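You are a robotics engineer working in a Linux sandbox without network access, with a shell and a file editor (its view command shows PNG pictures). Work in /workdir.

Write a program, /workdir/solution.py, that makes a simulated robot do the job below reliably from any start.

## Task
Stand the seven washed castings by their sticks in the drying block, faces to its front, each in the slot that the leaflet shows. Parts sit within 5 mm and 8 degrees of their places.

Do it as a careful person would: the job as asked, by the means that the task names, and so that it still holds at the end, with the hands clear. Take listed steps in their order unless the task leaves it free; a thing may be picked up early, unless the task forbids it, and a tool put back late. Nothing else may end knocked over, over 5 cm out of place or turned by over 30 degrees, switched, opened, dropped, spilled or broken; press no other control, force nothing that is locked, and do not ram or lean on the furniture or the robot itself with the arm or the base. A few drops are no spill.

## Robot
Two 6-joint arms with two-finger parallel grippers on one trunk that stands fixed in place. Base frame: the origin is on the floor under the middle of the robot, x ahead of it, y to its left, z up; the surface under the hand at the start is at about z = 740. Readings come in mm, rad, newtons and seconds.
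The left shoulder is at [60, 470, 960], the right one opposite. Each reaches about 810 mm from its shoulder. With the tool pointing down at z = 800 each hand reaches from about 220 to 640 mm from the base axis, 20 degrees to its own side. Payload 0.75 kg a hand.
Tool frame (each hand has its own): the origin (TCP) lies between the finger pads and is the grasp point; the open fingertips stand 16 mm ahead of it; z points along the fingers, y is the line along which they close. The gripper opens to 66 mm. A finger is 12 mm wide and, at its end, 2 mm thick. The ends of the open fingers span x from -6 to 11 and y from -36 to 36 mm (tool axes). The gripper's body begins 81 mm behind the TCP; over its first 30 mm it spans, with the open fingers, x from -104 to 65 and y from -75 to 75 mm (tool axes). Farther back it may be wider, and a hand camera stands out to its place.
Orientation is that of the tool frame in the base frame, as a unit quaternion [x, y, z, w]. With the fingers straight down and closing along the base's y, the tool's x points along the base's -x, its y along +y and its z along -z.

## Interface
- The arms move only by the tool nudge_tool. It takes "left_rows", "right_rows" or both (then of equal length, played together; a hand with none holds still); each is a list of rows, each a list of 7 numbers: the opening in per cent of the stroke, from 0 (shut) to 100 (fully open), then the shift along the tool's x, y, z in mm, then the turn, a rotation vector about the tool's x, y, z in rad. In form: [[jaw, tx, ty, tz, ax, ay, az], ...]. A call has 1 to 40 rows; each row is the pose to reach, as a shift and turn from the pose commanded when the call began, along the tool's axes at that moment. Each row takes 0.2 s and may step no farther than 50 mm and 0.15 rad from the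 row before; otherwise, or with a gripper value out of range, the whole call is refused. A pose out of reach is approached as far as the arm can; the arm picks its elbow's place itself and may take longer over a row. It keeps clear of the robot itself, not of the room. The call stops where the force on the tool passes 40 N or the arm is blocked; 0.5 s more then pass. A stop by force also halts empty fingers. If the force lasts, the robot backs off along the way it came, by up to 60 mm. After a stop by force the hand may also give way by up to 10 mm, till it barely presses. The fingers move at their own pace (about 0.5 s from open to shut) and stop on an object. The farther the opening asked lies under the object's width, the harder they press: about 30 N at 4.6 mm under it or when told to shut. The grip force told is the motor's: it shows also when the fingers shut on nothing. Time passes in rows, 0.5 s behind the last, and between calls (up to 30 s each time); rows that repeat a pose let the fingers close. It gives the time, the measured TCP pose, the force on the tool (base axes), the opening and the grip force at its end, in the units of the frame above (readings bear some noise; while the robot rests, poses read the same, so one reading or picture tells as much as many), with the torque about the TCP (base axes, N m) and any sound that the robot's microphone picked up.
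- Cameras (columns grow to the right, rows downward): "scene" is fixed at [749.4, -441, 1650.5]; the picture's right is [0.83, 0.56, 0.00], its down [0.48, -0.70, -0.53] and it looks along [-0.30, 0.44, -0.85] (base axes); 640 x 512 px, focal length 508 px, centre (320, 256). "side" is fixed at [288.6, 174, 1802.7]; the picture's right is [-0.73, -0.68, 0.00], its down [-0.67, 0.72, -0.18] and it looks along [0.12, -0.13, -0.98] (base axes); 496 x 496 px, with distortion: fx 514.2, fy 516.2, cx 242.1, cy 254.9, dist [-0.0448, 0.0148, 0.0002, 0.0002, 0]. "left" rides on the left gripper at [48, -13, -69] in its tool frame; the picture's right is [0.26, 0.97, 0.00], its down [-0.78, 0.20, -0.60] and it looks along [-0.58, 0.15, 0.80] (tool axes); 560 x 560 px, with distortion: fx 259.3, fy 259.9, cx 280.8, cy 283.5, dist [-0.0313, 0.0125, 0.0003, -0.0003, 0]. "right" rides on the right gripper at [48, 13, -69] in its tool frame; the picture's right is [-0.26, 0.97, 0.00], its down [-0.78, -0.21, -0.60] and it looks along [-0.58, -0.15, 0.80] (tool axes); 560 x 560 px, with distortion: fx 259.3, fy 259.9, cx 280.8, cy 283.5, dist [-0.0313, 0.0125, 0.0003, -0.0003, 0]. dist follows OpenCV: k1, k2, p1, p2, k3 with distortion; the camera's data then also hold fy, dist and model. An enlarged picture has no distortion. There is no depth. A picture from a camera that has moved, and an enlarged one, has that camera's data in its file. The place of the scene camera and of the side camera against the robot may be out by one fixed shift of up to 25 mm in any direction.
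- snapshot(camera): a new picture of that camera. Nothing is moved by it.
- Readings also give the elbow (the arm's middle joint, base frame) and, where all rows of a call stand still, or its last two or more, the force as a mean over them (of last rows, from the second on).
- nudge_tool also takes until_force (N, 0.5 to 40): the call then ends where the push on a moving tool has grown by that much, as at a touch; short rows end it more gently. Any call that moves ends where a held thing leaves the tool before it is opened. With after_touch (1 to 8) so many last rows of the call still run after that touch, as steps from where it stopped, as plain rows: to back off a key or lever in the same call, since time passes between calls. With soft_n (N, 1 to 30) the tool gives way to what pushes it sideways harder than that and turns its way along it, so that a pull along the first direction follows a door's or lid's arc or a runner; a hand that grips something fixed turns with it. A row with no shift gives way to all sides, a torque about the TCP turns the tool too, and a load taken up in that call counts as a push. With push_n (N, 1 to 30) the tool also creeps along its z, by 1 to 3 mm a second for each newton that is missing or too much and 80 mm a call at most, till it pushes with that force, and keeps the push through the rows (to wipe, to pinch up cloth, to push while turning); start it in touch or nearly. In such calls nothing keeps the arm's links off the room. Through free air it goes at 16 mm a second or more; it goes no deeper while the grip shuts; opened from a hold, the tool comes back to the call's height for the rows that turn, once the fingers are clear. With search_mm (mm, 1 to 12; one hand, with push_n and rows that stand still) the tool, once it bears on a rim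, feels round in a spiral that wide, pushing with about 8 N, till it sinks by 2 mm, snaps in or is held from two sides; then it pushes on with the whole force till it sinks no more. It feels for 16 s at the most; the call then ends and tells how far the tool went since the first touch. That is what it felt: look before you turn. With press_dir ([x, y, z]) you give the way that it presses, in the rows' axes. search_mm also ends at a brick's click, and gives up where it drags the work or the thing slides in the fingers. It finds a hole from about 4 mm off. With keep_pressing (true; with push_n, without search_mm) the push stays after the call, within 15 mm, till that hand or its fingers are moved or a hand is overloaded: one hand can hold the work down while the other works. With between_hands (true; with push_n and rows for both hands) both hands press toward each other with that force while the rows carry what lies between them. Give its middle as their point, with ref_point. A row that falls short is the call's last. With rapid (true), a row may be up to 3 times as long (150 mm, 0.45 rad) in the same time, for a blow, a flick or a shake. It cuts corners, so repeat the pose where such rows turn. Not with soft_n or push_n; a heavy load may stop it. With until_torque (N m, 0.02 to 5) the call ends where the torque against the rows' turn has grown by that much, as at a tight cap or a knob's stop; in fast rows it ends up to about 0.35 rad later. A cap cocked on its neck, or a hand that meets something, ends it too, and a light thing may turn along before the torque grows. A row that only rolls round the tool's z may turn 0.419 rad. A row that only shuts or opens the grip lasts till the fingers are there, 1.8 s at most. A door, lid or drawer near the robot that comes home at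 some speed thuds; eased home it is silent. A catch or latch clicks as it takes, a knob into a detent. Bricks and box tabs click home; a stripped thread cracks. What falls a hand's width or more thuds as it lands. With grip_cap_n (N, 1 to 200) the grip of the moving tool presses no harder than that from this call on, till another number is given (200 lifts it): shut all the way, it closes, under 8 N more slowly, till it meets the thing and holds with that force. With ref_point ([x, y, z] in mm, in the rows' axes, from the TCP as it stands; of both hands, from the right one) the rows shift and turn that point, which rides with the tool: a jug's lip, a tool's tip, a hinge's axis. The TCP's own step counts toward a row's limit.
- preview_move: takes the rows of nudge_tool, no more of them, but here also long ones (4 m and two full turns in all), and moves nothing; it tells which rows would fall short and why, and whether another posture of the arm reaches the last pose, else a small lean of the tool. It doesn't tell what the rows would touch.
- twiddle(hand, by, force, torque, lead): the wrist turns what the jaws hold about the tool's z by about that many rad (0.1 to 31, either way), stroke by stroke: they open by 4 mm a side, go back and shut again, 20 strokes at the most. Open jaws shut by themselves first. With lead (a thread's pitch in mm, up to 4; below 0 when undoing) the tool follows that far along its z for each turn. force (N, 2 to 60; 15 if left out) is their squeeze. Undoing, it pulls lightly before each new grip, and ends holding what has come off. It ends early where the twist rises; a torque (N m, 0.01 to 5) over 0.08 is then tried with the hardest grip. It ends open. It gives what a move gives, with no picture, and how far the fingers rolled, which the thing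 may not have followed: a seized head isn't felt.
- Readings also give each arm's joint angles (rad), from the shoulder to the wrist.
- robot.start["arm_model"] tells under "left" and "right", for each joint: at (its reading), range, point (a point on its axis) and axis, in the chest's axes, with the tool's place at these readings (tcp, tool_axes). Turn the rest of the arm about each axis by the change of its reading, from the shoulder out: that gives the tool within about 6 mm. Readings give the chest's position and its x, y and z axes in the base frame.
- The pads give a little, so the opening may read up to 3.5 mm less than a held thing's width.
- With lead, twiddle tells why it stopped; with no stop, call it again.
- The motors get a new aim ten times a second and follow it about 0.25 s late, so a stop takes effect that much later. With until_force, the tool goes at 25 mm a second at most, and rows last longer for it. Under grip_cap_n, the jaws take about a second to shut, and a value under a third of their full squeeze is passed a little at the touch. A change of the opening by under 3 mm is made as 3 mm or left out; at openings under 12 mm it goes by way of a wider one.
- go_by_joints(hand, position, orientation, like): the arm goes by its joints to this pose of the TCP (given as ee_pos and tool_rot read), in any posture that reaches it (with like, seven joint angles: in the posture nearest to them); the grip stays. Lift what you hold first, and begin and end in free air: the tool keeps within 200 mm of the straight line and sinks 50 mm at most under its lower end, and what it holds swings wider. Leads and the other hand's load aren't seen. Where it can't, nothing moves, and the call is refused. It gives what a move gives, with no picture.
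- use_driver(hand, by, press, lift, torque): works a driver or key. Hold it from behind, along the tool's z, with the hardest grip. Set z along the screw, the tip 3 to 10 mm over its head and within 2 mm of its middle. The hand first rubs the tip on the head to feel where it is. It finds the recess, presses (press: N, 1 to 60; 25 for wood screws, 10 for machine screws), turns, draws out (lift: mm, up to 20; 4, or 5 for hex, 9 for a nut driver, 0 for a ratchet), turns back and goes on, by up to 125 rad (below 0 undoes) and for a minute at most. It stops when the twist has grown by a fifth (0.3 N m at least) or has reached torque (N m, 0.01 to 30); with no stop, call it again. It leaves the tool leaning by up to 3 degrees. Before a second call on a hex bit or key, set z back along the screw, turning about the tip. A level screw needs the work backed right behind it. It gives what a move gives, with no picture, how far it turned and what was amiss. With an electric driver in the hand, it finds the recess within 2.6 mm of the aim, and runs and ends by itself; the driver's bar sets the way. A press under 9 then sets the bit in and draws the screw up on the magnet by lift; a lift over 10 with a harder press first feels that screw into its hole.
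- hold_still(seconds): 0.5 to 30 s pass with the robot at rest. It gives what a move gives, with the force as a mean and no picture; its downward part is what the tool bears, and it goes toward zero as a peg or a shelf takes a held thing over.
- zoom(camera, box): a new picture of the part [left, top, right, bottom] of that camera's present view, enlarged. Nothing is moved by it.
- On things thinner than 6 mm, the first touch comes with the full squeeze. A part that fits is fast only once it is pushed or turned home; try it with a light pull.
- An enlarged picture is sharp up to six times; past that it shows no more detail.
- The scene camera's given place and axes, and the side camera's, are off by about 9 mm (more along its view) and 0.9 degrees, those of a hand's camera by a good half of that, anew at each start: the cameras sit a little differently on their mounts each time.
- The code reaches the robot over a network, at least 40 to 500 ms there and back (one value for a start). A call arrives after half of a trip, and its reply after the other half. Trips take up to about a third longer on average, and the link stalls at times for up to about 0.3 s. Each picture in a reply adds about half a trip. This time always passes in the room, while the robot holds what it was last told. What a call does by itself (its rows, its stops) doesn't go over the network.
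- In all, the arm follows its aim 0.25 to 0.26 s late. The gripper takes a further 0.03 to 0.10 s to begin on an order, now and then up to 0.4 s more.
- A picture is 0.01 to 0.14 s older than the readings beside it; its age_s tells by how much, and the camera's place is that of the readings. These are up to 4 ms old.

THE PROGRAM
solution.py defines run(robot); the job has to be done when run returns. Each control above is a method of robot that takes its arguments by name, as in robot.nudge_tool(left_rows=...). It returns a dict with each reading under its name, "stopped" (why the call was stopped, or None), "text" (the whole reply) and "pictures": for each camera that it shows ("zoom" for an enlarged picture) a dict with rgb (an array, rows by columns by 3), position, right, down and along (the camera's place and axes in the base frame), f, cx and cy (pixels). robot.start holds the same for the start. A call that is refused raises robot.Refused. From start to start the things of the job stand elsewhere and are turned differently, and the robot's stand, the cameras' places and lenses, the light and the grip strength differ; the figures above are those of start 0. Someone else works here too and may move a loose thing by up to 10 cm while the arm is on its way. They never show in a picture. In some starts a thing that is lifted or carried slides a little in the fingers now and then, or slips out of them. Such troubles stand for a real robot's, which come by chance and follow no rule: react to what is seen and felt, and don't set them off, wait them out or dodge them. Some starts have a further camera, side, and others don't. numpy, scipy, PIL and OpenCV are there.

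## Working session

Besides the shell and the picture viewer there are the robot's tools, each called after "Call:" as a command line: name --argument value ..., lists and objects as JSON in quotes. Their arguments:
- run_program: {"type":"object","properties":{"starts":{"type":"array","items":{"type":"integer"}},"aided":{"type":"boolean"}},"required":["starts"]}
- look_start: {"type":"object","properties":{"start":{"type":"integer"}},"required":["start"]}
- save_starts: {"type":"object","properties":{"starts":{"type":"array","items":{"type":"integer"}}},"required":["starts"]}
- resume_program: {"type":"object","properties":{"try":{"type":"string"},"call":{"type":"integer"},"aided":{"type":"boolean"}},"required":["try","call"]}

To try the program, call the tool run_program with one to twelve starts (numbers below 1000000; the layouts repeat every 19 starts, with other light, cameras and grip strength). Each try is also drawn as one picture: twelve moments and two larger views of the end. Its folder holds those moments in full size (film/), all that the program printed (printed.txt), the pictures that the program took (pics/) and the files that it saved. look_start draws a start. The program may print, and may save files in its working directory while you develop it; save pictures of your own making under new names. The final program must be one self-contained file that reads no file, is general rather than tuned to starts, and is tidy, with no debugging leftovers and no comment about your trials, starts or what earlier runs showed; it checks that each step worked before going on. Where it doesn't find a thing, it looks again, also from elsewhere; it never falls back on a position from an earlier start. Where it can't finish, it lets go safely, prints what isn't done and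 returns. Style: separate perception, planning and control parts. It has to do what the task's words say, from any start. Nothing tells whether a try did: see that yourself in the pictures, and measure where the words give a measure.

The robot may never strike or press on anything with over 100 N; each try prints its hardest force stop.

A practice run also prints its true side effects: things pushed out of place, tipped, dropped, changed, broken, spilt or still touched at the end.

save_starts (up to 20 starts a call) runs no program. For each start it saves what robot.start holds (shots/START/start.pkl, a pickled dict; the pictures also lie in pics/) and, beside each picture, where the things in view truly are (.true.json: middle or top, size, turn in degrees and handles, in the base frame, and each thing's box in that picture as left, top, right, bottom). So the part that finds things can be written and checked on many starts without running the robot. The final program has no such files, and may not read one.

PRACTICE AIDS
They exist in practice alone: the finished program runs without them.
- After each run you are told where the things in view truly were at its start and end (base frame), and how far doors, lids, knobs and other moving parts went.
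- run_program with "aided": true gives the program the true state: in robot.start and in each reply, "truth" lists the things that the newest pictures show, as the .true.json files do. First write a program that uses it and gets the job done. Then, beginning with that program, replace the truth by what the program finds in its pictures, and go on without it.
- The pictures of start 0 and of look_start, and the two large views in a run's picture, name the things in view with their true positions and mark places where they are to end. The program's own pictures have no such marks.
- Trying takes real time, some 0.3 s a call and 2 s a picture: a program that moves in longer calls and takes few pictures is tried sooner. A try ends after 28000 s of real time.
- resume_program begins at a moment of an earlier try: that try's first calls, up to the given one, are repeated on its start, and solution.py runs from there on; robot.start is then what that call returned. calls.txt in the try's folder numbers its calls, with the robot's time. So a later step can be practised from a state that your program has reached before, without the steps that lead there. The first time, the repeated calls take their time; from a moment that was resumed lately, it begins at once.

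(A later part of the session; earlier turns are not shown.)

Call:
run_program --starts '[168,169,170,171,172,173,174,175,176,177,178,179]'

```text
start 168: the program ran to its end; ended at 1102 s after 549 calls; force stops 0; side effects: none; picture: runs/031_start168/film.png
truly, at the start (base frame, mm): drying block middle [443.0, -5.0, 771.0], turned -90.0 degrees; washed stone portal middle [379.0, 390.0, 764.0], turned -90.0 degrees; washed brick portal middle [376.0, 260.0, 764.0], turned -90.0 degrees; washed bridge face middle [376.0, -282.0, 764.0], turned -90.0 degrees; washed left-hand stone wall middle [327.0, -87.0, 764.0], turned -90.0 degrees; washed right-hand stone wall middle [383.0, -413.0, 764.0], turned -90.0 degrees; washed left-hand brick wall middle [327.0, 123.0, 764.0], turned -90.0 degrees; washed right-hand brick wall middle [327.0, 12.0, 764.0], turned -90.0 degrees; long work board middle [375.0, -5.0, 750.0], turned -90.0 degrees; drying leaflet middle [721.0, 67.0, 873.0], turned -77.0 degrees
truly, at the end (base frame, mm): drying block middle [443.0, -5.0, 771.0], turned -90.0 degrees; washed stone portal middle [416.0, 120.0, 827.0], turned -90.0 degrees; washed brick portal middle [416.0, 7.0, 824.0], turned -90.0 degrees; washed bridge face middle [416.0, -123.0, 824.0], turned -90.0 degrees; washed left-hand stone wall middle [460.0, 132.0, 831.0], turned -90.0 degrees; washed right-hand stone wall middle [460.0, 39.0, 831.0], turned -90.0 degrees; washed left-hand brick wall middle [460.0, -49.0, 831.0], turned -90.0 degrees; washed right-hand brick wall middle [460.0, -141.0, 831.0], turned -90.0 degrees; red lead middle [571.0, 624.0, 742.0]; white lead middle [571.0, 658.0, 742.0]; yellow lead middle [619.0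, 607.0, 742.0]; blue lead middle [619.0, 641.0, 742.0]; green lead middle [571.0, 692.0, 742.0]; long work board middle [375.0, -5.0, 750.0], turned -90.0 degrees
Trouble: the right-hand brick wall has moved in the fingers
Trouble: the right-hand stone wall has moved in the fingers
Trouble: the left arm was stopped: stopped in row 7 (left hand): the held thing left the tool; the commanded pose is now the measured one
All seven castings stand in their slots.

start 169: the program ran to its end; ended at 759 s after 443 calls; force stops 0; side effects: none; picture: runs/031_start169/film.png
truly, at the start (base frame, mm): drying block middle [443.0, -5.0, 771.0], turned -90.0 degrees; washed stone portal middle [379.0, 390.0, 764.0], turned -90.0 degrees; washed brick portal middle [376.0, 260.0, 764.0], turned -90.0 degrees; washed bridge face middle [376.0, -282.0, 764.0], turned -90.0 degrees; washed left-hand stone wall middle [327.0, -87.0, 764.0], turned -90.0 degrees; washed right-hand stone wall middle [383.0, -413.0, 764.0], turned -90.0 degrees; washed left-hand brick wall middle [327.0, 123.0, 764.0], turned -90.0 degrees; washed right-hand brick wall middle [327.0, 12.0, 764.0], turned -90.0 degrees; long work board middle [375.0, -5.0, 750.0], turned -90.0 degrees; drying leaflet middle [711.0, 37.0, 873.0], turned -100.0 degrees
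truly, at the end (base frame, mm): drying block middle [443.0, -5.0, 771.0], turned -90.0 degrees; washed stone portal middle [416.0, 119.0, 827.0], turned -90.0 degrees; washed brick portal middle [416.0, 7.0, 824.0], turned -90.0 degrees; washed bridge face middle [416.0, -122.0, 824.0], turned -90.0 degrees; washed left-hand stone wall middle [460.0, 132.0, 831.0], turned -90.0 degrees; washed right-hand stone wall middle [460.0, 38.0, 831.0], turned -90.0 degrees; washed left-hand brick wall middle [460.0, -49.0, 831.0], turned -90.0 degrees; washed right-hand brick wall middle [460.0, -142.0, 831.0], turned -90.0 degrees; yellow plug middle [341.0, 608.0, 746.0], turned -91.0 degrees; red plug middle [293.0, 625.0, 746.0], turned -91.0 degrees; blue plug middle [341.0, 642.0, 746.0], turned -91.0 degrees; white plug middle [293.0, 659.0, 746.0], turned -91.0 degrees; black plug middle [341.0, 676.0, 746.0], turned -91.0 degrees; green plug middle [293.0, 693.0, 746.0], turned -91.0 degrees; red lead middle [571.0, 624.0, 742.0]; white lead middle [571.0, 658.0, 742.0]
Trouble: the right arm was stopped: stopped in row 7 (right hand): the held thing left the tool; the commanded pose is now the measured one
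Trouble: the left arm was stopped: stopped in row 7 (left hand): the held thing left the tool; the commanded pose is now the measured one
All seven castings stand in their slots.

start 170: the program ran to its end; ended at 1068 s after 591 calls; force stops 0; side effects: none; picture: runs/031_start170/film.png
truly, at the start (base frame, mm): drying block middle [444.0, -105.0, 771.0], turned -89.0 degrees; washed stone portal middle [371.0, 289.0, 764.0], turned -89.0 degrees; washed brick portal middle [371.0, 159.0, 764.0], turned -89.0 degrees; washed bridge face middle [382.0, -383.0, 764.0], turned -89.0 degrees; washed left-hand stone wall middle [329.0, -189.0, 764.0], turned -89.0 degrees; washed right-hand stone wall middle [392.0, -514.0, 764.0], turned -89.0 degrees; washed left-hand brick wall middle [325.0, 21.0, 764.0], turned -89.0 degrees; washed right-hand brick wall middle [327.0, -90.0, 764.0], turned -89.0 degrees; long work board middle [376.0, -106.0, 750.0], turned -89.0 degrees
truly, at the end (base frame, mm): drying block middle [444.0, -105.0, 771.0], turned -89.0 degrees; washed stone portal middle [415.0, 20.0, 827.0], turned -89.0 degrees; washed brick portal middle [417.0, -92.0, 824.0], turned -89.0 degrees; washed bridge face middle [420.0, -223.0, 824.0], turned -89.0 degrees; washed left-hand stone wall middle [458.0, 31.0, 831.0], turned -89.0 degrees; washed right-hand stone wall middle [460.0, -61.0, 831.0], turned -89.0 degrees; washed left-hand brick wall middle [462.0, -149.0, 831.0], turned -89.0 degrees; washed right-hand brick wall middle [464.0, -240.0, 831.0], turned -89.0 degrees; red lead middle [571.0, 524.0, 742.0]; white lead middle [571.0, 558.0, 742.0]; yellow lead middle [619.0, 507.0, 742.0]; green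 lead middle [571.0, 592.0, 742.0]; long work board middle [376.0, -106.0, 750.0], turned -89.0 degrees; blue lead middle [619.0, 541.0, 742.0]; black lead middle [619.0, 575.0, 742.0]; drying leaflet middle [678.0, -158.0, 873.0], turned -95.0 degrees
Trouble: the left-hand stone wall has moved in the fingers
Trouble: the left-hand stone wall has moved in the fingers
Trouble: the left arm was stopped: stopped in row 8 (left hand): the held thing left the tool; the commanded pose is now the measured one
All seven castings stand in their slots.

start 171: the program ran to its end; ended at 728 s after 401 calls; force stops 0; side effects: none; picture: runs/031_start171/film.png
truly, at the start (base frame, mm): drying block middle [493.0, -5.0, 771.0], turned -90.0 degrees; washed stone portal middle [429.0, 390.0, 764.0], turned -90.0 degrees; washed brick portal middle [426.0, 260.0, 764.0], turned -90.0 degrees; washed bridge face middle [426.0, -282.0, 764.0], turned -90.0 degrees; washed left-hand stone wall middle [377.0, -87.0, 764.0], turned -90.0 degrees; washed right-hand stone wall middle [433.0, -413.0, 764.0], turned -90.0 degrees; washed left-hand brick wall middle [377.0, 123.0, 764.0], turned -90.0 degrees; washed right-hand brick wall middle [377.0, 12.0, 764.0], turned -90.0 degrees; long work board middle [425.0, -5.0, 750.0], turned -90.0 degrees
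truly, at the end (base frame, mm): drying block middle [493.0, -5.0, 771.0], turned -90.0 degrees; washed stone portal middle [467.0, 120.0, 827.0], turned -90.0 degrees; washed brick portal middle [467.0, 6.0, 824.0], turned -90.0 degrees; washed bridge face middle [466.0, -124.0, 824.0], turned -90.0 degrees; washed left-hand stone wall middle [511.0, 131.0, 831.0], turned -90.0 degrees; washed right-hand stone wall middle [510.0, 39.0, 831.0], turned -90.0 degrees; washed left-hand brick wall middle [510.0, -49.0, 831.0], turned -90.0 degrees; washed right-hand brick wall middle [509.0, -142.0, 831.0], turned -90.0 degrees; yellow plug middle [391.0, 608.0, 746.0], turned -91.0 degrees; red plug middle [343.0, 625.0, 746.0], turned -91.0 degrees; red lead middle [621.0, 624.0, 742.0]; white lead middle [621.0, 658.0, 742.0]; yellow lead middle [669.0, 607.0, 742.0]
All seven castings stand in their slots.

start 172: the program ran to its end; ended at 755 s after 367 calls; force stops 0; side effects: none; picture: runs/031_start172/film.png
truly, at the start (base frame, mm): drying block middle [493.0, -55.0, 771.0], turned -90.0 degrees; washed stone portal middle [429.0, 340.0, 764.0], turned -90.0 degrees; washed brick portal middle [426.0, 210.0, 764.0], turned -90.0 degrees; washed bridge face middle [426.0, -332.0, 764.0], turned -90.0 degrees; washed left-hand stone wall middle [377.0, -137.0, 764.0], turned -90.0 degrees; washed right-hand stone wall middle [433.0, -463.0, 764.0], turned -90.0 degrees; washed left-hand brick wall middle [377.0, 73.0, 764.0], turned -90.0 degrees; washed right-hand brick wall middle [377.0, -38.0, 764.0], turned -90.0 degrees; long work board middle [425.0, -55.0, 750.0], turned -90.0 degrees
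truly, at the end (base frame, mm): drying block middle [493.0, -55.0, 771.0], turned -90.0 degrees; washed stone portal middle [466.0, 70.0, 827.0], turned -90.0 degrees; washed brick portal middle [467.0, -43.0, 824.0], turned -90.0 degrees; washed bridge face middle [466.0, -172.0, 824.0], turned -90.0 degrees; washed left-hand stone wall middle [510.0, 81.0, 831.0], turned -90.0 degrees; washed right-hand stone wall middle [510.0, -11.0, 831.0], turned -90.0 degrees; washed left-hand brick wall middle [510.0, -99.0, 831.0], turned -90.0 degrees; washed right-hand brick wall middle [510.0, -192.0, 831.0], turned -90.0 degrees; yellow plug middle [391.0, 558.0, 746.0], turned -91.0 degrees; blue plug middle [391.0, 592.0, 746.0], turned -91.0 degrees; white plug middle [343.0, 609.0, 746.0], turned -91.0 degrees; black plug middle [391.0, 626.0, 746.0], turned -91.0 degrees; green plug middle [343.0, 643.0, 746.0], turned -91.0 degrees; red lead middle [621.0, 574.0, 742.0]; white lead middle [621.0, 608.0, 742.0]; long work board middle [425.0, -55.0, 750.0], turned -90.0 degrees
All seven castings stand in their slots.

start 173: the program ran to its end; ended at 1062 s after 565 calls; force stops 0; side effects: none; picture: runs/031_start173/film.png
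truly, at the start (base frame, mm): drying block middle [443.0, -55.0, 771.0], turned -90.0 degrees; washed stone portal middle [378.0, 340.0, 764.0], turned -90.0 degrees; washed brick portal middle [376.0, 210.0, 764.0], turned -90.0 degrees; washed bridge face middle [376.0, -332.0, 764.0], turned -90.0 degrees; washed left-hand stone wall middle [327.0, -137.0, 764.0], turned -90.0 degrees; washed right-hand stone wall middle [383.0, -463.0, 764.0], turned -90.0 degrees; washed left-hand brick wall middle [327.0, 73.0, 764.0], turned -90.0 degrees; washed right-hand brick wall middle [327.0, -38.0, 764.0], turned -90.0 degrees; long work board middle [375.0, -55.0, 750.0], turned -90.0 degrees; drying leaflet middle [656.0, -99.0, 873.0], turned -78.0 degrees
truly, at the end (base frame, mm): drying block middle [443.0, -55.0, 771.0], turned -90.0 degrees; washed stone portal middle [416.0, 70.0, 827.0], turned -90.0 degrees; washed brick portal middle [417.0, -43.0, 824.0], turned -90.0 degrees; washed bridge face middle [416.0, -172.0, 824.0], turned -90.0 degrees; washed left-hand stone wall middle [460.0, 81.0, 831.0], turned -90.0 degrees; washed right-hand stone wall middle [460.0, -10.0, 831.0], turned -90.0 degrees; washed left-hand brick wall middle [460.0, -99.0, 831.0], turned -90.0 degrees; washed right-hand brick wall middle [459.0, -190.0, 831.0], turned -90.0 degrees; red lead middle [571.0, 574.0, 742.0]; white lead middle [571.0, 608.0, 742.0]; yellow lead middle [619.0, 557.0, 742.0]; green lead middle [571.0, 642.0, 742.0]; blue lead middle [619.0, 591.0, 742.0]; long work board middle [375.0, -55.0, 750.0], turned -90.0 degrees; black lead middle [619.0, 625.0, 742.0]; drying leaflet middle [656.0, -99.0, 873.0], turned -78.0 degrees
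Trouble: the right-hand brick wall has moved in the fingers
Trouble: the left-hand brick wall isn't where it was
Trouble: the left-hand stone wall has moved in the fingers
Trouble: the bridge face has moved in the fingers
All seven castings stand in their slots.

start 174: the program ran to its end; ended at 733 s after 359 calls; force stops 0; side effects: none; picture: runs/031_start174/film.png
truly, at the start (base frame, mm): drying block middle [445.0, -2.0, 771.0], turned -91.0 degrees; washed stone portal middle [385.0, 393.0, 764.0], turned -91.0 degrees; washed brick portal middle [381.0, 263.0, 764.0], turned -91.0 degrees; washed bridge face middle [374.0, -279.0, 764.0], turned -91.0 degrees; washed left-hand stone wall middle [328.0, -83.0, 764.0], turned -91.0 degrees; washed right-hand stone wall middle [380.0, -410.0, 764.0], turned -91.0 degrees; washed left-hand brick wall middle [330.0, 127.0, 764.0], turned -91.0 degrees; washed right-hand brick wall middle [329.0, 16.0, 764.0], turned -91.0 degrees; long work board middle [377.0, -2.0, 750.0], turned -91.0 degrees
truly, at the end (base frame, mm): drying block middle [445.0, -2.0, 771.0], turned -91.0 degrees; washed stone portal middle [419.0, 123.0, 827.0], turned -91.0 degrees; washed brick portal middle [418.0, 10.0, 824.0], turned -91.0 degrees; washed bridge face middle [417.0, -120.0, 824.0], turned -91.0 degrees; washed left-hand stone wall middle [463.0, 134.0, 831.0], turned -90.0 degrees; washed right-hand stone wall middle [462.0, 41.0, 831.0], turned -91.0 degrees; washed left-hand brick wall middle [461.0, -47.0, 831.0], turned -90.0 degrees; washed right-hand brick wall middle [460.0, -139.0, 831.0], turned -91.0 degrees; red lead middle [571.0, 624.0, 742.0]; white lead middle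 [571.0, 658.0, 742.0]; yellow lead middle [619.0, 607.0, 742.0]; blue lead middle [619.0, 641.0, 742.0]; green lead middle [571.0, 692.0, 742.0]
All seven castings stand in their slots.

start 175: the program ran to its end; ended at 712 s after 327 calls; force stops 0; side effects: none; picture: runs/031_start175/film.png
truly, at the start (base frame, mm): drying block middle [443.0, -5.0, 771.0], turned -90.0 degrees; washed stone portal middle [379.0, 390.0, 764.0], turned -90.0 degrees; washed brick portal middle [376.0, 260.0, 764.0], turned -90.0 degrees; washed bridge face middle [376.0, -282.0, 764.0], turned -90.0 degrees; washed left-hand stone wall middle [327.0, -87.0, 764.0], turned -90.0 degrees; washed right-hand stone wall middle [383.0, -413.0, 764.0], turned -90.0 degrees; washed left-hand brick wall middle [327.0, 123.0, 764.0], turned -90.0 degrees; washed right-hand brick wall middle [327.0, 12.0, 764.0], turned -90.0 degrees; long work board middle [375.0, -5.0, 750.0], turned -90.0 degrees; yellow plug middle [341.0, 608.0, 746.0], turned -91.0 degrees; drying leaflet middle [734.0, 2.0, 873.0], turned -100.0 degrees
truly, at the end (base frame, mm): drying block middle [443.0, -5.0, 771.0], turned -90.0 degrees; washed stone portal middle [416.0, 120.0, 827.0], turned -90.0 degrees; washed brick portal middle [417.0, 7.0, 824.0], turned -90.0 degrees; washed bridge face middle [416.0, -123.0, 824.0], turned -90.0 degrees; washed left-hand stone wall middle [460.0, 131.0, 831.0], turned -90.0 degrees; washed right-hand stone wall middle [460.0, 38.0, 831.0], turned -90.0 degrees; washed left-hand brick wall middle [460.0, -50.0, 831.0], turned -90.0 degrees; washed right-hand brick wall middle [460.0, -141.0, 831.0], turned -90.0 degrees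; yellow plug middle [341.0, 608.0, 746.0], turned -91.0 degrees; red plug middle [293.0, 625.0, 746.0], turned -91.0 degrees; blue plug middle [341.0, 642.0, 746.0], turned -91.0 degrees; white plug middle [293.0, 659.0, 746.0], turned -91.0 degrees; black plug middle [341.0, 676.0, 746.0], turned -91.0 degrees; green plug middle [293.0, 693.0, 746.0], turned -91.0 degrees; red lead middle [571.0, 624.0, 742.0]; white lead middle [571.0, 658.0, 742.0]
All seven castings stand in their slots.

start 176: the program ran to its end; ended at 609 s after 350 calls; force stops 0; side effects: none; picture: runs/031_start176/film.png
truly, at the start (base frame, mm): drying block middle [492.0, -56.0, 771.0], turned -89.0 degrees; washed stone portal middle [420.0, 338.0, 764.0], turned -89.0 degrees; washed brick portal middle [419.0, 208.0, 764.0], turned -89.0 degrees; washed bridge face middle [431.0, -334.0, 764.0], turned -89.0 degrees; washed left-hand stone wall middle [378.0, -140.0, 764.0], turned -89.0 degrees; washed right-hand stone wall middle [440.0, -465.0, 764.0], turned -89.0 degrees; washed left-hand brick wall middle [373.0, 70.0, 764.0], turned -89.0 degrees; washed right-hand brick wall middle [375.0, -41.0, 764.0], turned -89.0 degrees; long work board middle [424.0, -57.0, 750.0], turned -89.0 degrees; drying leaflet middle [732.0, 43.0, 873.0], turned -90.0 degrees
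truly, at the end (base frame, mm): drying block middle [492.0, -56.0, 771.0], turned -89.0 degrees; washed stone portal middle [463.0, 68.0, 827.0], turned -89.0 degrees; washed brick portal middle [465.0, -45.0, 824.0], turned -89.0 degrees; washed bridge face middle [468.0, -174.0, 824.0], turned -89.0 degrees; washed left-hand stone wall middle [506.0, 80.0, 831.0], turned -89.0 degrees; washed right-hand stone wall middle [508.0, -12.0, 831.0], turned -89.0 degrees; washed left-hand brick wall middle [510.0, -100.0, 831.0], turned -89.0 degrees; washed right-hand brick wall middle [511.0, -191.0, 831.0], turned -89.0 degrees; yellow plug middle [391.0, 558.0, 746.0], turned -91.0 degrees; red lead middle [621.0, 574.0, 742.0]; long work board middle [424.0, -57.0, 750.0], turned -89.0 degrees; white lead middle [621.0, 608.0, 742.0]; yellow lead middle [669.0, 557.0, 742.0]; green lead middle [621.0, 642.0, 742.0]; blue lead middle [669.0, 591.0, 742.0]
All seven castings stand in their slots.

start 177: the program ran to its end; ended at 872 s after 493 calls; force stops 0; side effects: none; picture: runs/031_start177/film.png
truly, at the start (base frame, mm): drying block middle [493.0, 45.0, 771.0], turned -90.0 degrees; washed stone portal middle [428.0, 440.0, 764.0], turned -90.0 degrees; washed brick portal middle [425.0, 310.0, 764.0], turned -90.0 degrees; washed bridge face middle [426.0, -232.0, 764.0], turned -90.0 degrees; washed left-hand stone wall middle [377.0, -37.0, 764.0], turned -90.0 degrees; washed right-hand stone wall middle [433.0, -363.0, 764.0], turned -90.0 degrees; washed left-hand brick wall middle [377.0, 173.0, 764.0], turned -90.0 degrees; washed right-hand brick wall middle [377.0, 62.0, 764.0], turned -90.0 degrees; long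 work board middle [425.0, 45.0, 750.0], turned -90.0 degrees; yellow plug middle [390.0, 658.0, 746.0], turned -91.0 degrees
truly, at the end (base frame, mm): drying block middle [493.0, 45.0, 771.0], turned -90.0 degrees; washed stone portal middle [466.0, 170.0, 827.0], turned -90.0 degrees; washed brick portal middle [466.0, 56.0, 824.0], turned -90.0 degrees; washed bridge face middle [466.0, -73.0, 824.0], turned -90.0 degrees; washed left-hand stone wall middle [510.0, 181.0, 831.0], turned -90.0 degrees; washed right-hand stone wall middle [509.0, 89.0, 831.0], turned -90.0 degrees; washed left-hand brick wall middle [509.0, 1.0, 831.0], turned -90.0 degrees; washed right-hand brick wall middle [509.0, -91.0, 831.0], turned -90.0 degrees; yellow plug middle [390.0, 658.0, 746.0], turned -91.0 degrees; red plug middle [342.0, 675.0, 746.0], turned -91.0 degrees; blue plug middle [390.0, 692.0, 746.0], turned -91.0 degrees; long work board middle [425.0, 45.0, 750.0], turned -90.0 degrees
Trouble: the stone portal's stick doesn't go into its slot
All seven castings stand in their slots.

start 178: the program ran to its end; ended at 766 s after 404 calls; force stops 0; side effects: none; picture: runs/031_start178/film.png
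truly, at the start (base frame, mm): drying block middle [493.0, 45.0, 771.0], turned -90.0 degrees; washed stone portal middle [429.0, 440.0, 764.0], turned -90.0 degrees; washed brick portal middle [426.0, 310.0, 764.0], turned -90.0 degrees; washed bridge face middle [426.0, -232.0, 764.0], turned -90.0 degrees; washed left-hand stone wall middle [377.0, -37.0, 764.0], turned -90.0 degrees; washed right-hand stone wall middle [433.0, -363.0, 764.0], turned -90.0 degrees; washed left-hand brick wall middle [377.0, 173.0, 764.0], turned -90.0 degrees; washed right-hand brick wall middle [377.0, 62.0, 764.0], turned -90.0 degrees; long work board middle [425.0, 45.0, 750.0], turned -90.0 degrees
truly, at the end (base frame, mm): drying block middle [493.0, 45.0, 771.0], turned -90.0 degrees; washed stone portal middle [466.0, 170.0, 827.0], turned -90.0 degrees; washed brick portal middle [467.0, 57.0, 824.0], turned -90.0 degrees; washed bridge face middle [467.0, -72.0, 824.0], turned -90.0 degrees; washed left-hand stone wall middle [510.0, 181.0, 831.0], turned -90.0 degrees; washed right-hand stone wall middle [510.0, 87.0, 831.0], turned -90.0 degrees; washed left-hand brick wall middle [510.0, 1.0, 831.0], turned -90.0 degrees; washed right-hand brick wall middle [510.0, -91.0, 831.0], turned -90.0 degrees; yellow plug middle [391.0, 658.0, 746.0], turned -91.0 degrees; red plug middle [343.0, 675.0, 746.0], turned -91.0 degrees; blue plug middle [391.0, 692.0, 746.0], turned -91.0 degrees; white plug middle [343.0, 709.0, 746.0], turned -91.0 degrees; black plug middle [391.0, 726.0, 746.0], turned -91.0 degrees; green plug middle [343.0, 743.0, 746.0], turned -91.0 degrees; long work board middle [425.0, 45.0, 750.0], turned -90.0 degrees
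All seven castings stand in their slots.

start 179: the program ran to its end; ended at 599 s after 337 calls; force stops 0; side effects: none; picture: runs/031_start179/film.png
truly, at the start (base frame, mm): drying block middle [443.0, -5.0, 771.0], turned -90.0 degrees; washed stone portal middle [379.0, 390.0, 764.0], turned -90.0 degrees; washed brick portal middle [376.0, 260.0, 764.0], turned -90.0 degrees; washed bridge face middle [376.0, -282.0, 764.0], turned -90.0 degrees; washed left-hand stone wall middle [327.0, -87.0, 764.0], turned -90.0 degrees; washed right-hand stone wall middle [383.0, -413.0, 764.0], turned -90.0 degrees; washed left-hand brick wall middle [327.0, 123.0, 764.0], turned -90.0 degrees; washed right-hand brick wall middle [327.0, 12.0, 764.0], turned -90.0 degrees; long work board middle [375.0, -5.0, 750.0], turned -90.0 degrees; drying leaflet middle [653.0, -104.0, 873.0], turned -81.0 degrees
truly, at the end (base frame, mm): drying block middle [444.0, -5.0, 771.0], turned -90.0 degrees; washed stone portal middle [417.0, 119.0, 827.0], turned -90.0 degrees; washed brick portal middle [417.0, 6.0, 824.0], turned -90.0 degrees; washed bridge face middle [417.0, -122.0, 824.0], turned -90.0 degrees; washed left-hand stone wall middle [460.0, 131.0, 831.0], turned -90.0 degrees; washed right-hand stone wall middle [460.0, 39.0, 831.0], turned -90.0 degrees; washed left-hand brick wall middle [460.0, -49.0, 831.0], turned -90.0 degrees; washed right-hand brick wall middle [460.0, -141.0, 831.0], turned -90.0 degrees; red lead middle [571.0, 624.0, 742.0]; white lead middle [571.0, 658.0, 742.0]; yellow lead middle [619.0, 607.0, 742.0]; blue lead middle [619.0, 641.0, 742.0]; green lead middle [571.0, 692.0, 742.0]
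All seven castings stand in their slots.
```

View /workdir/runs/031_start177/film.png

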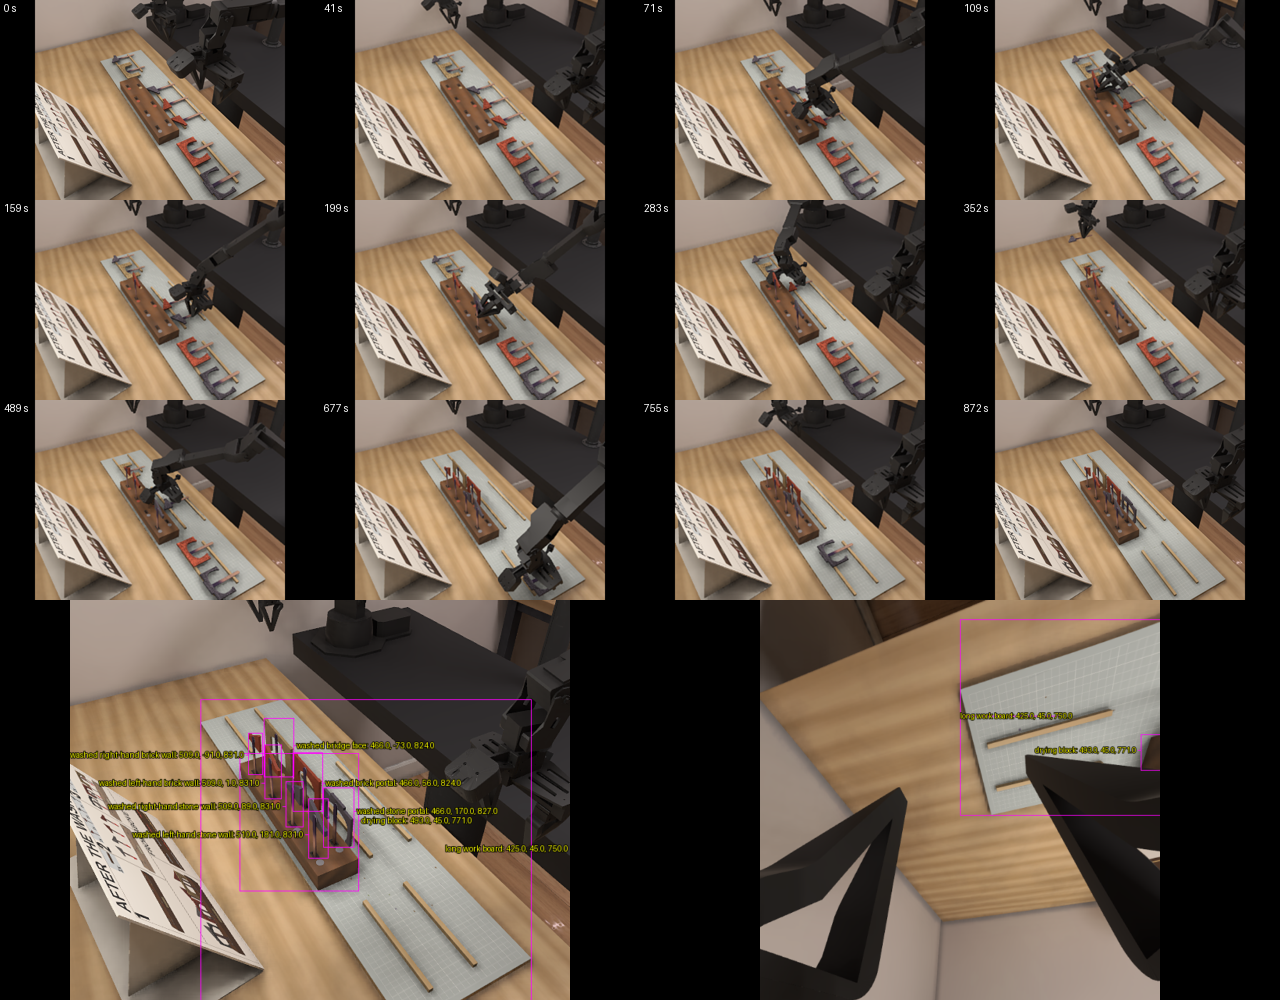

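```bash
cd /workdir; cp solution.py final_v12.py
```

```text
(no output)
```

Call:
run_program --starts '[180,181,182,183,184,185,186,187,188,189,190,191]'

```text
start 180: the program ran to its end; ended at 692 s after 333 calls; force stops 0; side effects: none; picture: runs/032_start180/film.png
truly, at the start (base frame, mm): drying block middle [441.0, -2.0, 771.0], turned -86.0 degrees; washed stone portal middle [352.0, 389.0, 764.0], turned -86.0 degrees; washed brick portal middle [357.0, 259.0, 764.0], turned -86.0 degrees; washed bridge face middle [391.0, -282.0, 764.0], turned -86.0 degrees; washed left-hand stone wall middle [330.0, -91.0, 764.0], turned -86.0 degrees; washed right-hand stone wall middle [406.0, -413.0, 764.0], turned -86.0 degrees; washed left-hand brick wall middle [317.0, 119.0, 764.0], turned -86.0 degrees; washed right-hand brick wall middle [324.0, 8.0, 764.0], turned -86.0 degrees; long work board middle [373.0, -6.0, 750.0], turned -86.0 degrees; drying leaflet middle [691.0, 0.0, 873.0], turned -94.0 degrees
truly, at the end (base frame, mm): drying block middle [442.0, -2.0, 771.0], turned -87.0 degrees; washed stone portal middle [408.0, 122.0, 827.0], turned -87.0 degrees; washed brick portal middle [415.0, 9.0, 824.0], turned -87.0 degrees; washed bridge face middle [422.0, -121.0, 824.0], turned -87.0 degrees; washed left-hand stone wall middle [451.0, 136.0, 831.0], turned -87.0 degrees; washed right-hand stone wall middle [456.0, 43.0, 831.0], turned -87.0 degrees; washed left-hand brick wall middle [461.0, -45.0, 831.0], turned -87.0 degrees; washed right-hand brick wall middle [466.0, -136.0, 831.0], turned -87.0 degrees; yellow plug middle [341.0, 608.0, 746.0], turned -91.0 degrees; red plug middle [293.0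, 625.0, 746.0], turned -91.0 degrees; blue plug middle [341.0, 642.0, 746.0], turned -91.0 degrees; white plug middle [293.0, 659.0, 746.0], turned -91.0 degrees; black plug middle [341.0, 676.0, 746.0], turned -91.0 degrees; green plug middle [293.0, 693.0, 746.0], turned -91.0 degrees; red lead middle [571.0, 624.0, 742.0]; white lead middle [571.0, 658.0, 742.0]
All seven castings stand in their slots.

start 181: the program ran to its end; ended at 677 s after 368 calls; force stops 0; side effects: none; picture: runs/032_start181/film.png
truly, at the start (base frame, mm): drying block middle [443.0, 45.0, 771.0], turned -90.0 degrees; washed stone portal middle [379.0, 440.0, 764.0], turned -90.0 degrees; washed brick portal middle [376.0, 310.0, 764.0], turned -90.0 degrees; washed bridge face middle [376.0, -232.0, 764.0], turned -90.0 degrees; washed left-hand stone wall middle [327.0, -37.0, 764.0], turned -90.0 degrees; washed right-hand stone wall middle [383.0, -363.0, 764.0], turned -90.0 degrees; washed left-hand brick wall middle [327.0, 173.0, 764.0], turned -90.0 degrees; washed right-hand brick wall middle [327.0, 62.0, 764.0], turned -90.0 degrees; long work board middle [375.0, 45.0, 750.0], turned -90.0 degrees; yellow plug middle [341.0, 658.0, 746.0], turned -91.0 degrees; drying leaflet middle [754.0, 104.0, 873.0], turned -103.0 degrees
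truly, at the end (base frame, mm): drying block middle [443.0, 45.0, 771.0], turned -90.0 degrees; washed stone portal middle [416.0, 170.0, 827.0], turned -90.0 degrees; washed brick portal middle [416.0, 57.0, 824.0], turned -90.0 degrees; washed bridge face middle [416.0, -73.0, 824.0], turned -90.0 degrees; washed left-hand stone wall middle [460.0, 181.0, 831.0], turned -90.0 degrees; washed right-hand stone wall middle [460.0, 89.0, 831.0], turned -90.0 degrees; washed left-hand brick wall middle [460.0, 1.0, 831.0], turned -90.0 degrees; washed right-hand brick wall middle [459.0, -92.0, 831.0], turned -90.0 degrees; yellow plug middle [341.0, 658.0, 746.0], turned -91.0 degrees; red plug middle [293.0, 675.0, 746.0], turned -91.0 degrees; blue plug middle [341.0, 692.0, 746.0], turned -91.0 degrees; white plug middle [293.0, 709.0, 746.0], turned -91.0 degrees; long work board middle [375.0, 45.0, 750.0], turned -90.0 degrees; red lead middle [571.0, 674.0, 742.0]; yellow lead middle [619.0, 657.0, 742.0]; white lead middle [571.0, 708.0, 742.0]
All seven castings stand in their slots.

start 182: the program ran to its end; ended at 824 s after 406 calls; force stops 0; side effects: none; picture: runs/032_start182/film.png
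truly, at the start (base frame, mm): drying block middle [443.0, -5.0, 771.0], turned -90.0 degrees; washed stone portal middle [379.0, 390.0, 764.0], turned -90.0 degrees; washed brick portal middle [376.0, 260.0, 764.0], turned -90.0 degrees; washed bridge face middle [376.0, -282.0, 764.0], turned -90.0 degrees; washed left-hand stone wall middle [327.0, -87.0, 764.0], turned -90.0 degrees; washed right-hand stone wall middle [383.0, -413.0, 764.0], turned -90.0 degrees; washed left-hand brick wall middle [327.0, 123.0, 764.0], turned -90.0 degrees; washed right-hand brick wall middle [327.0, 12.0, 764.0], turned -90.0 degrees; long work board middle [375.0, -5.0, 750.0], turned -90.0 degrees; drying leaflet middle [687.0, 24.0, 873.0], turned -81.0 degrees
truly, at the end (base frame, mm): drying block middle [442.0, -5.0, 771.0], turned -90.0 degrees; washed stone portal middle [415.0, 120.0, 827.0], turned -90.0 degrees; washed brick portal middle [416.0, 7.0, 824.0], turned -90.0 degrees; washed bridge face middle [416.0, -123.0, 824.0], turned -90.0 degrees; washed left-hand stone wall middle [459.0, 131.0, 831.0], turned -90.0 degrees; washed right-hand stone wall middle [459.0, 38.0, 831.0], turned -90.0 degrees; washed left-hand brick wall middle [459.0, -49.0, 831.0], turned -90.0 degrees; washed right-hand brick wall middle [459.0, -141.0, 831.0], turned -90.0 degrees; yellow plug middle [341.0, 608.0, 746.0], turned -91.0 degrees; red lead middle [571.0, 624.0, 742.0]; white lead middle [571.0, 658.0, 742.0]; yellow lead middle [619.0, 607.0, 742.0]; blue lead middle [619.0, 641.0, 742.0]; green lead middle [571.0, 692.0, 742.0]; black lead middle [619.0, 675.0, 742.0]
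Trouble: the stone portal has moved in the fingers
All seven castings stand in their slots.

start 183: the program ran to its end; ended at 907 s after 471 calls; force stops 0; side effects: none; picture: runs/032_start183/film.png
truly, at the start (base frame, mm): drying block middle [493.0, -5.0, 771.0], turned -90.0 degrees; washed stone portal middle [428.0, 390.0, 764.0], turned -90.0 degrees; washed brick portal middle [426.0, 260.0, 764.0], turned -90.0 degrees; washed bridge face middle [426.0, -282.0, 764.0], turned -90.0 degrees; washed left-hand stone wall middle [377.0, -87.0, 764.0], turned -90.0 degrees; washed right-hand stone wall middle [433.0, -413.0, 764.0], turned -90.0 degrees; washed left-hand brick wall middle [377.0, 123.0, 764.0], turned -90.0 degrees; washed right-hand brick wall middle [377.0, 12.0, 764.0], turned -90.0 degrees; long work board middle [425.0, -5.0, 750.0], turned -90.0 degrees
truly, at the end (base frame, mm): drying block middle [492.0, -5.0, 771.0], turned -90.0 degrees; washed stone portal middle [466.0, 120.0, 827.0], turned -90.0 degrees; washed brick portal middle [466.0, 6.0, 824.0], turned -90.0 degrees; washed bridge face middle [465.0, -123.0, 824.0], turned -90.0 degrees; washed left-hand stone wall middle [509.0, 130.0, 831.0], turned -90.0 degrees; washed right-hand stone wall middle [509.0, 39.0, 831.0], turned -90.0 degrees; washed left-hand brick wall middle [509.0, -50.0, 831.0], turned -90.0 degrees; washed right-hand brick wall middle [509.0, -141.0, 831.0], turned -90.0 degrees; red lead middle [621.0, 624.0, 742.0]; white lead middle [621.0, 658.0, 742.0]; yellow lead middle [669.0, 607.0, 742.0]
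Trouble: the left-hand brick wall has moved in the fingers
All seven castings stand in their slots.

start 184: the program ran to its end; ended at 1072 s after 565 calls; force stops 0; side effects: none; picture: runs/032_start184/film.png
truly, at the start (base frame, mm): drying block middle [440.0, -52.0, 771.0], turned -89.0 degrees; washed stone portal middle [368.0, 342.0, 764.0], turned -89.0 degrees; washed brick portal middle [367.0, 212.0, 764.0], turned -89.0 degrees; washed bridge face middle [378.0, -330.0, 764.0], turned -89.0 degrees; washed left-hand stone wall middle [325.0, -136.0, 764.0], turned -89.0 degrees; washed right-hand stone wall middle [388.0, -461.0, 764.0], turned -89.0 degrees; washed left-hand brick wall middle [321.0, 74.0, 764.0], turned -89.0 degrees; washed right-hand brick wall middle [323.0, -37.0, 764.0], turned -89.0 degrees; long work board middle [372.0, -53.0, 750.0], turned -89.0 degrees; drying leaflet middle [685.0, -180.0, 873.0], turned -107.0 degrees
truly, at the end (base frame, mm): drying block middle [440.0, -51.0, 771.0], turned -89.0 degrees; washed stone portal middle [411.0, 73.0, 827.0], turned -89.0 degrees; washed brick portal middle [414.0, -40.0, 824.0], turned -89.0 degrees; washed bridge face middle [416.0, -170.0, 824.0], turned -89.0 degrees; washed left-hand stone wall middle [454.0, 85.0, 831.0], turned -89.0 degrees; washed right-hand stone wall middle [456.0, -8.0, 831.0], turned -89.0 degrees; washed left-hand brick wall middle [458.0, -95.0, 831.0], turned -89.0 degrees; washed right-hand brick wall middle [460.0, -187.0, 831.0], turned -89.0 degrees; yellow plug middle [341.0, 558.0, 746.0], turned -91.0 degrees; red plug middle [293.0, 575.0, 746.0], turned -91.0 degrees; blue plug middle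 [341.0, 592.0, 746.0], turned -91.0 degrees; white plug middle [293.0, 609.0, 746.0], turned -91.0 degrees; black plug middle [341.0, 626.0, 746.0], turned -91.0 degrees; green plug middle [293.0, 643.0, 746.0], turned -91.0 degrees; red lead middle [571.0, 574.0, 742.0]; white lead middle [571.0, 608.0, 742.0]
Trouble: the right-hand brick wall has moved in the fingers
Trouble: the brick portal has moved in the fingers
Trouble: the brick portal has moved in the fingers
Trouble: the brick portal has moved in the fingers
All seven castings stand in their slots.

start 185: the program ran to its end; ended at 1136 s after 581 calls; force stops 0; side effects: none; picture: runs/032_start185/film.png
truly, at the start (base frame, mm): drying block middle [443.0, 45.0, 771.0], turned -90.0 degrees; washed stone portal middle [379.0, 440.0, 764.0], turned -90.0 degrees; washed brick portal middle [376.0, 310.0, 764.0], turned -90.0 degrees; washed bridge face middle [376.0, -232.0, 764.0], turned -90.0 degrees; washed left-hand stone wall middle [327.0, -37.0, 764.0], turned -90.0 degrees; washed right-hand stone wall middle [383.0, -363.0, 764.0], turned -90.0 degrees; washed left-hand brick wall middle [327.0, 173.0, 764.0], turned -90.0 degrees; washed right-hand brick wall middle [327.0, 62.0, 764.0], turned -90.0 degrees; long work board middle [375.0, 45.0, 750.0], turned -90.0 degrees
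truly, at the end (base frame, mm): drying block middle [443.0, 45.0, 771.0], turned -90.0 degrees; washed stone portal middle [416.0, 170.0, 827.0], turned -90.0 degrees; washed brick portal middle [416.0, 56.0, 824.0], turned -90.0 degrees; washed bridge face middle [416.0, -72.0, 824.0], turned -90.0 degrees; washed left-hand stone wall middle [460.0, 181.0, 831.0], turned -90.0 degrees; washed right-hand stone wall middle [460.0, 89.0, 831.0], turned -90.0 degrees; washed left-hand brick wall middle [460.0, 1.0, 831.0], turned -90.0 degrees; washed right-hand brick wall middle [460.0, -91.0, 831.0], turned -90.0 degrees; long work board middle [375.0, 45.0, 750.0], turned -90.0 degrees; red lead middle [571.0, 674.0, 742.0]
Trouble: the left arm was stopped: stopped in row 7 (left hand): the held thing left the tool; the commanded pose is now the measured one
Trouble: the brick portal has moved in the fingers
Trouble: the brick portal doesn't seem to stand in its slot
All seven castings stand in their slots.

start 186: the program ran to its end; ended at 924 s after 429 calls; force stops 0; side effects: none; picture: runs/032_start186/film.png
truly, at the start (base frame, mm): drying block middle [543.0, -2.0, 771.0], turned -89.0 degrees; washed stone portal middle [469.0, 391.0, 764.0], turned -89.0 degrees; washed brick portal middle [469.0, 261.0, 764.0], turned -89.0 degrees; washed bridge face middle [483.0, -281.0, 764.0], turned -89.0 degrees; washed left-hand stone wall middle [429.0, -87.0, 764.0], turned -89.0 degrees; washed right-hand stone wall middle [493.0, -412.0, 764.0], turned -89.0 degrees; washed left-hand brick wall middle [424.0, 123.0, 764.0], turned -89.0 degrees; washed right-hand brick wall middle [427.0, 12.0, 764.0], turned -89.0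 degrees; long work board middle [475.0, -4.0, 750.0], turned -89.0 degrees
truly, at the end (base frame, mm): drying block middle [544.0, -2.0, 771.0], turned -89.0 degrees; washed stone portal middle [514.0, 122.0, 827.0], turned -89.0 degrees; washed brick portal middle [517.0, 9.0, 824.0], turned -89.0 degrees; washed bridge face middle [520.0, -121.0, 824.0], turned -89.0 degrees; washed left-hand stone wall middle [558.0, 134.0, 831.0], turned -89.0 degrees; washed right-hand stone wall middle [560.0, 41.0, 831.0], turned -89.0 degrees; washed left-hand brick wall middle [562.0, -46.0, 831.0], turned -89.0 degrees; washed right-hand brick wall middle [564.0, -138.0, 831.0], turned -89.0 degrees
All seven castings stand in their slots.

start 187: the program ran to its end; ended at 705 s after 333 calls; force stops 0; side effects: none; picture: runs/032_start187/film.png
truly, at the start (base frame, mm): drying block middle [443.0, -5.0, 771.0], turned -90.0 degrees; washed stone portal middle [379.0, 390.0, 764.0], turned -90.0 degrees; washed brick portal middle [376.0, 260.0, 764.0], turned -90.0 degrees; washed bridge face middle [376.0, -282.0, 764.0], turned -90.0 degrees; washed left-hand stone wall middle [327.0, -87.0, 764.0], turned -90.0 degrees; washed right-hand stone wall middle [383.0, -413.0, 764.0], turned -90.0 degrees; washed left-hand brick wall middle [327.0, 123.0, 764.0], turned -90.0 degrees; washed right-hand brick wall middle [327.0, 12.0, 764.0], turned -90.0 degrees; long work board middle [375.0, -5.0, 750.0], turned -90.0 degrees; drying leaflet middle [721.0, 67.0, 873.0], turned -77.0 degrees
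truly, at the end (base frame, mm): drying block middle [443.0, -5.0, 771.0], turned -90.0 degrees; washed stone portal middle [416.0, 119.0, 827.0], turned -90.0 degrees; washed brick portal middle [416.0, 7.0, 824.0], turned -90.0 degrees; washed bridge face middle [416.0, -123.0, 824.0], turned -90.0 degrees; washed left-hand stone wall middle [460.0, 131.0, 831.0], turned -90.0 degrees; washed right-hand stone wall middle [460.0, 38.0, 831.0], turned -90.0 degrees; washed left-hand brick wall middle [460.0, -49.0, 831.0], turned -90.0 degrees; washed right-hand brick wall middle [460.0, -141.0, 831.0], turned -90.0 degrees; yellow plug middle [341.0, 608.0, 746.0], turned -91.0 degrees; red plug middle [293.0, 625.0, 746.0], turned -91.0 degrees; blue plug middle [341.0, 642.0, 746.0], turned -91.0 degrees; white plug middle [293.0, 659.0, 746.0], turned -91.0 degrees; black plug middle [341.0, 676.0, 746.0], turned -91.0 degrees; green plug middle [293.0, 693.0, 746.0], turned -91.0 degrees; red lead middle [571.0, 624.0, 742.0]; white lead middle [571.0, 658.0, 742.0]
All seven castings stand in their slots.

start 188: the program ran to its end; ended at 672 s after 371 calls; force stops 0; side effects: none; picture: runs/032_start188/film.png
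truly, at the start (base frame, mm): drying block middle [443.0, -5.0, 771.0], turned -90.0 degrees; washed stone portal middle [378.0, 390.0, 764.0], turned -90.0 degrees; washed brick portal middle [376.0, 260.0, 764.0], turned -90.0 degrees; washed bridge face middle [376.0, -282.0, 764.0], turned -90.0 degrees; washed left-hand stone wall middle [327.0, -87.0, 764.0], turned -90.0 degrees; washed right-hand stone wall middle [383.0, -413.0, 764.0], turned -90.0 degrees; washed left-hand brick wall middle [327.0, 123.0, 764.0], turned -90.0 degrees; washed right-hand brick wall middle [327.0, 12.0, 764.0], turned -90.0 degrees; long work board middle [375.0, -5.0, 750.0], turned -90.0 degrees
truly, at the end (base frame, mm): drying block middle [443.0, -5.0, 771.0], turned -90.0 degrees; washed stone portal middle [416.0, 120.0, 827.0], turned -90.0 degrees; washed brick portal middle [416.0, 7.0, 824.0], turned -90.0 degrees; washed bridge face middle [416.0, -123.0, 824.0], turned -90.0 degrees; washed left-hand stone wall middle [460.0, 131.0, 831.0], turned -90.0 degrees; washed right-hand stone wall middle [460.0, 39.0, 831.0], turned -90.0 degrees; washed left-hand brick wall middle [460.0, -48.0, 831.0], turned -90.0 degrees; washed right-hand brick wall middle [459.0, -141.0, 831.0], turned -90.0 degrees; yellow plug middle [340.0, 608.0, 746.0], turned -91.0 degrees; red plug middle [292.0, 625.0, 746.0], turned -91.0 degrees; blue plug middle [340.0, 642.0, 746.0], turned -91.0 degrees; white plug middle [292.0, 659.0, 746.0], turned -91.0 degrees; black plug middle [340.0, 676.0, 746.0], turned -91.0 degrees; green plug middle [292.0, 693.0, 746.0], turned -91.0 degrees; red lead middle [571.0, 624.0, 742.0]; white lead middle [571.0, 658.0, 742.0]
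Trouble: the stone portal isn't where it was
All seven castings stand in their slots.

start 189: the program ran to its end; ended at 1002 s after 494 calls; force stops 0; side effects: none; picture: runs/032_start189/film.png
truly, at the start (base frame, mm): drying block middle [444.0, -105.0, 771.0], turned -89.0 degrees; washed stone portal middle [371.0, 289.0, 764.0], turned -89.0 degrees; washed brick portal middle [371.0, 159.0, 764.0], turned -89.0 degrees; washed bridge face middle [382.0, -383.0, 764.0], turned -89.0 degrees; washed left-hand stone wall middle [329.0, -189.0, 764.0], turned -89.0 degrees; washed right-hand stone wall middle [392.0, -514.0, 764.0], turned -89.0 degrees; washed left-hand brick wall middle [325.0, 21.0, 764.0], turned -89.0 degrees; washed right-hand brick wall middle [327.0, -90.0, 764.0], turned -89.0 degrees; long work board middle [376.0, -106.0, 750.0], turned -89.0 degrees; drying leaflet middle [678.0, -158.0, 873.0], turned -95.0 degrees
truly, at the end (base frame, mm): drying block middle [444.0, -105.0, 771.0], turned -89.0 degrees; washed stone portal middle [414.0, 19.0, 827.0], turned -89.0 degrees; washed brick portal middle [417.0, -94.0, 824.0], turned -89.0 degrees; washed bridge face middle [420.0, -223.0, 824.0], turned -89.0 degrees; washed left-hand stone wall middle [458.0, 31.0, 831.0], turned -89.0 degrees; washed right-hand stone wall middle [460.0, -60.0, 831.0], turned -89.0 degrees; washed left-hand brick wall middle [461.0, -149.0, 831.0], turned -89.0 degrees; washed right-hand brick wall middle [463.0, -240.0, 831.0], turned -89.0 degrees; yellow plug middle [341.0, 508.0, 746.0], turned -91.0 degrees; red plug middle [293.0, 525.0, 746.0], turned -91.0 degrees; blue plug middle [341.0, 542.0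, 746.0], turned -91.0 degrees; white plug middle [293.0, 559.0, 746.0], turned -91.0 degrees; black plug middle [341.0, 576.0, 746.0], turned -91.0 degrees; green plug middle [293.0, 593.0, 746.0], turned -91.0 degrees; red lead middle [571.0, 524.0, 742.0]; white lead middle [571.0, 558.0, 742.0]
Trouble: the left-hand stone wall has moved in the fingers
Trouble: the right arm was stopped: stopped in row 7 (right hand): the held thing left the tool; the commanded pose is now the measured one
All seven castings stand in their slots.

start 190: the program ran to its end; ended at 806 s after 403 calls; force stops 0; side effects: none; picture: runs/032_start190/film.png
truly, at the start (base frame, mm): drying block middle [493.0, -5.0, 771.0], turned -90.0 degrees; washed stone portal middle [429.0, 390.0, 764.0], turned -90.0 degrees; washed brick portal middle [426.0, 260.0, 764.0], turned -90.0 degrees; washed bridge face middle [426.0, -282.0, 764.0], turned -90.0 degrees; washed left-hand stone wall middle [377.0, -87.0, 764.0], turned -90.0 degrees; washed right-hand stone wall middle [433.0, -413.0, 764.0], turned -90.0 degrees; washed left-hand brick wall middle [377.0, 123.0, 764.0], turned -90.0 degrees; washed right-hand brick wall middle [377.0, 12.0, 764.0], turned -90.0 degrees; long work board middle [425.0, -5.0, 750.0], turned -90.0 degrees
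truly, at the end (base frame, mm): drying block middle [493.0, -6.0, 771.0], turned -90.0 degrees; washed stone portal middle [467.0, 119.0, 827.0], turned -90.0 degrees; washed brick portal middle [467.0, 7.0, 824.0], turned -90.0 degrees; washed bridge face middle [466.0, -124.0, 824.0], turned -90.0 degrees; washed left-hand stone wall middle [511.0, 130.0, 831.0], turned -90.0 degrees; washed right-hand stone wall middle [510.0, 38.0, 831.0], turned -90.0 degrees; washed left-hand brick wall middle [510.0, -50.0, 831.0], turned -90.0 degrees; washed right-hand brick wall middle [509.0, -141.0, 831.0], turned -90.0 degrees; blue plug middle [391.0, 642.0, 746.0], turned -91.0 degrees; red lead middle [621.0, 624.0, 742.0]; white lead middle [621.0, 658.0, 742.0]; yellow lead middle [669.0, 607.0, 742.0]
All seven castings stand in their slots.

start 191: the program ran to its end; ended at 820 s after 419 calls; force stops 0; side effects: none; picture: runs/032_start191/film.png
truly, at the start (base frame, mm): drying block middle [493.0, -55.0, 771.0], turned -90.0 degrees; washed stone portal middle [429.0, 340.0, 764.0], turned -90.0 degrees; washed brick portal middle [426.0, 210.0, 764.0], turned -90.0 degrees; washed bridge face middle [426.0, -332.0, 764.0], turned -90.0 degrees; washed left-hand stone wall middle [377.0, -137.0, 764.0], turned -90.0 degrees; washed right-hand stone wall middle [433.0, -463.0, 764.0], turned -90.0 degrees; washed left-hand brick wall middle [377.0, 73.0, 764.0], turned -90.0 degrees; washed right-hand brick wall middle [377.0, -38.0, 764.0], turned -90.0 degrees; long work board middle [425.0, -55.0, 750.0], turned -90.0 degrees
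truly, at the end (base frame, mm): drying block middle [493.0, -55.0, 771.0], turned -90.0 degrees; washed stone portal middle [466.0, 69.0, 827.0], turned -90.0 degrees; washed brick portal middle [467.0, -43.0, 824.0], turned -90.0 degrees; washed bridge face middle [467.0, -173.0, 824.0], turned -90.0 degrees; washed left-hand stone wall middle [510.0, 82.0, 831.0], turned -90.0 degrees; washed right-hand stone wall middle [510.0, -11.0, 831.0], turned -90.0 degrees; washed left-hand brick wall middle [510.0, -98.0, 831.0], turned -90.0 degrees; washed right-hand brick wall middle [510.0, -191.0, 831.0], turned -90.0 degrees; red lead middle [621.0, 574.0, 742.0]; white lead middle [621.0, 608.0, 742.0]; long work board middle [425.0, -55.0, 750.0], turned -90.0 degrees; yellow lead middle [669.0, 557.0, 742.0]; green lead middle [621.0, 642.0, 742.0]; blue lead middle [669.0, 591.0, 742.0]
Trouble: the stone portal has moved in the fingers
All seven castings stand in their slots.
```

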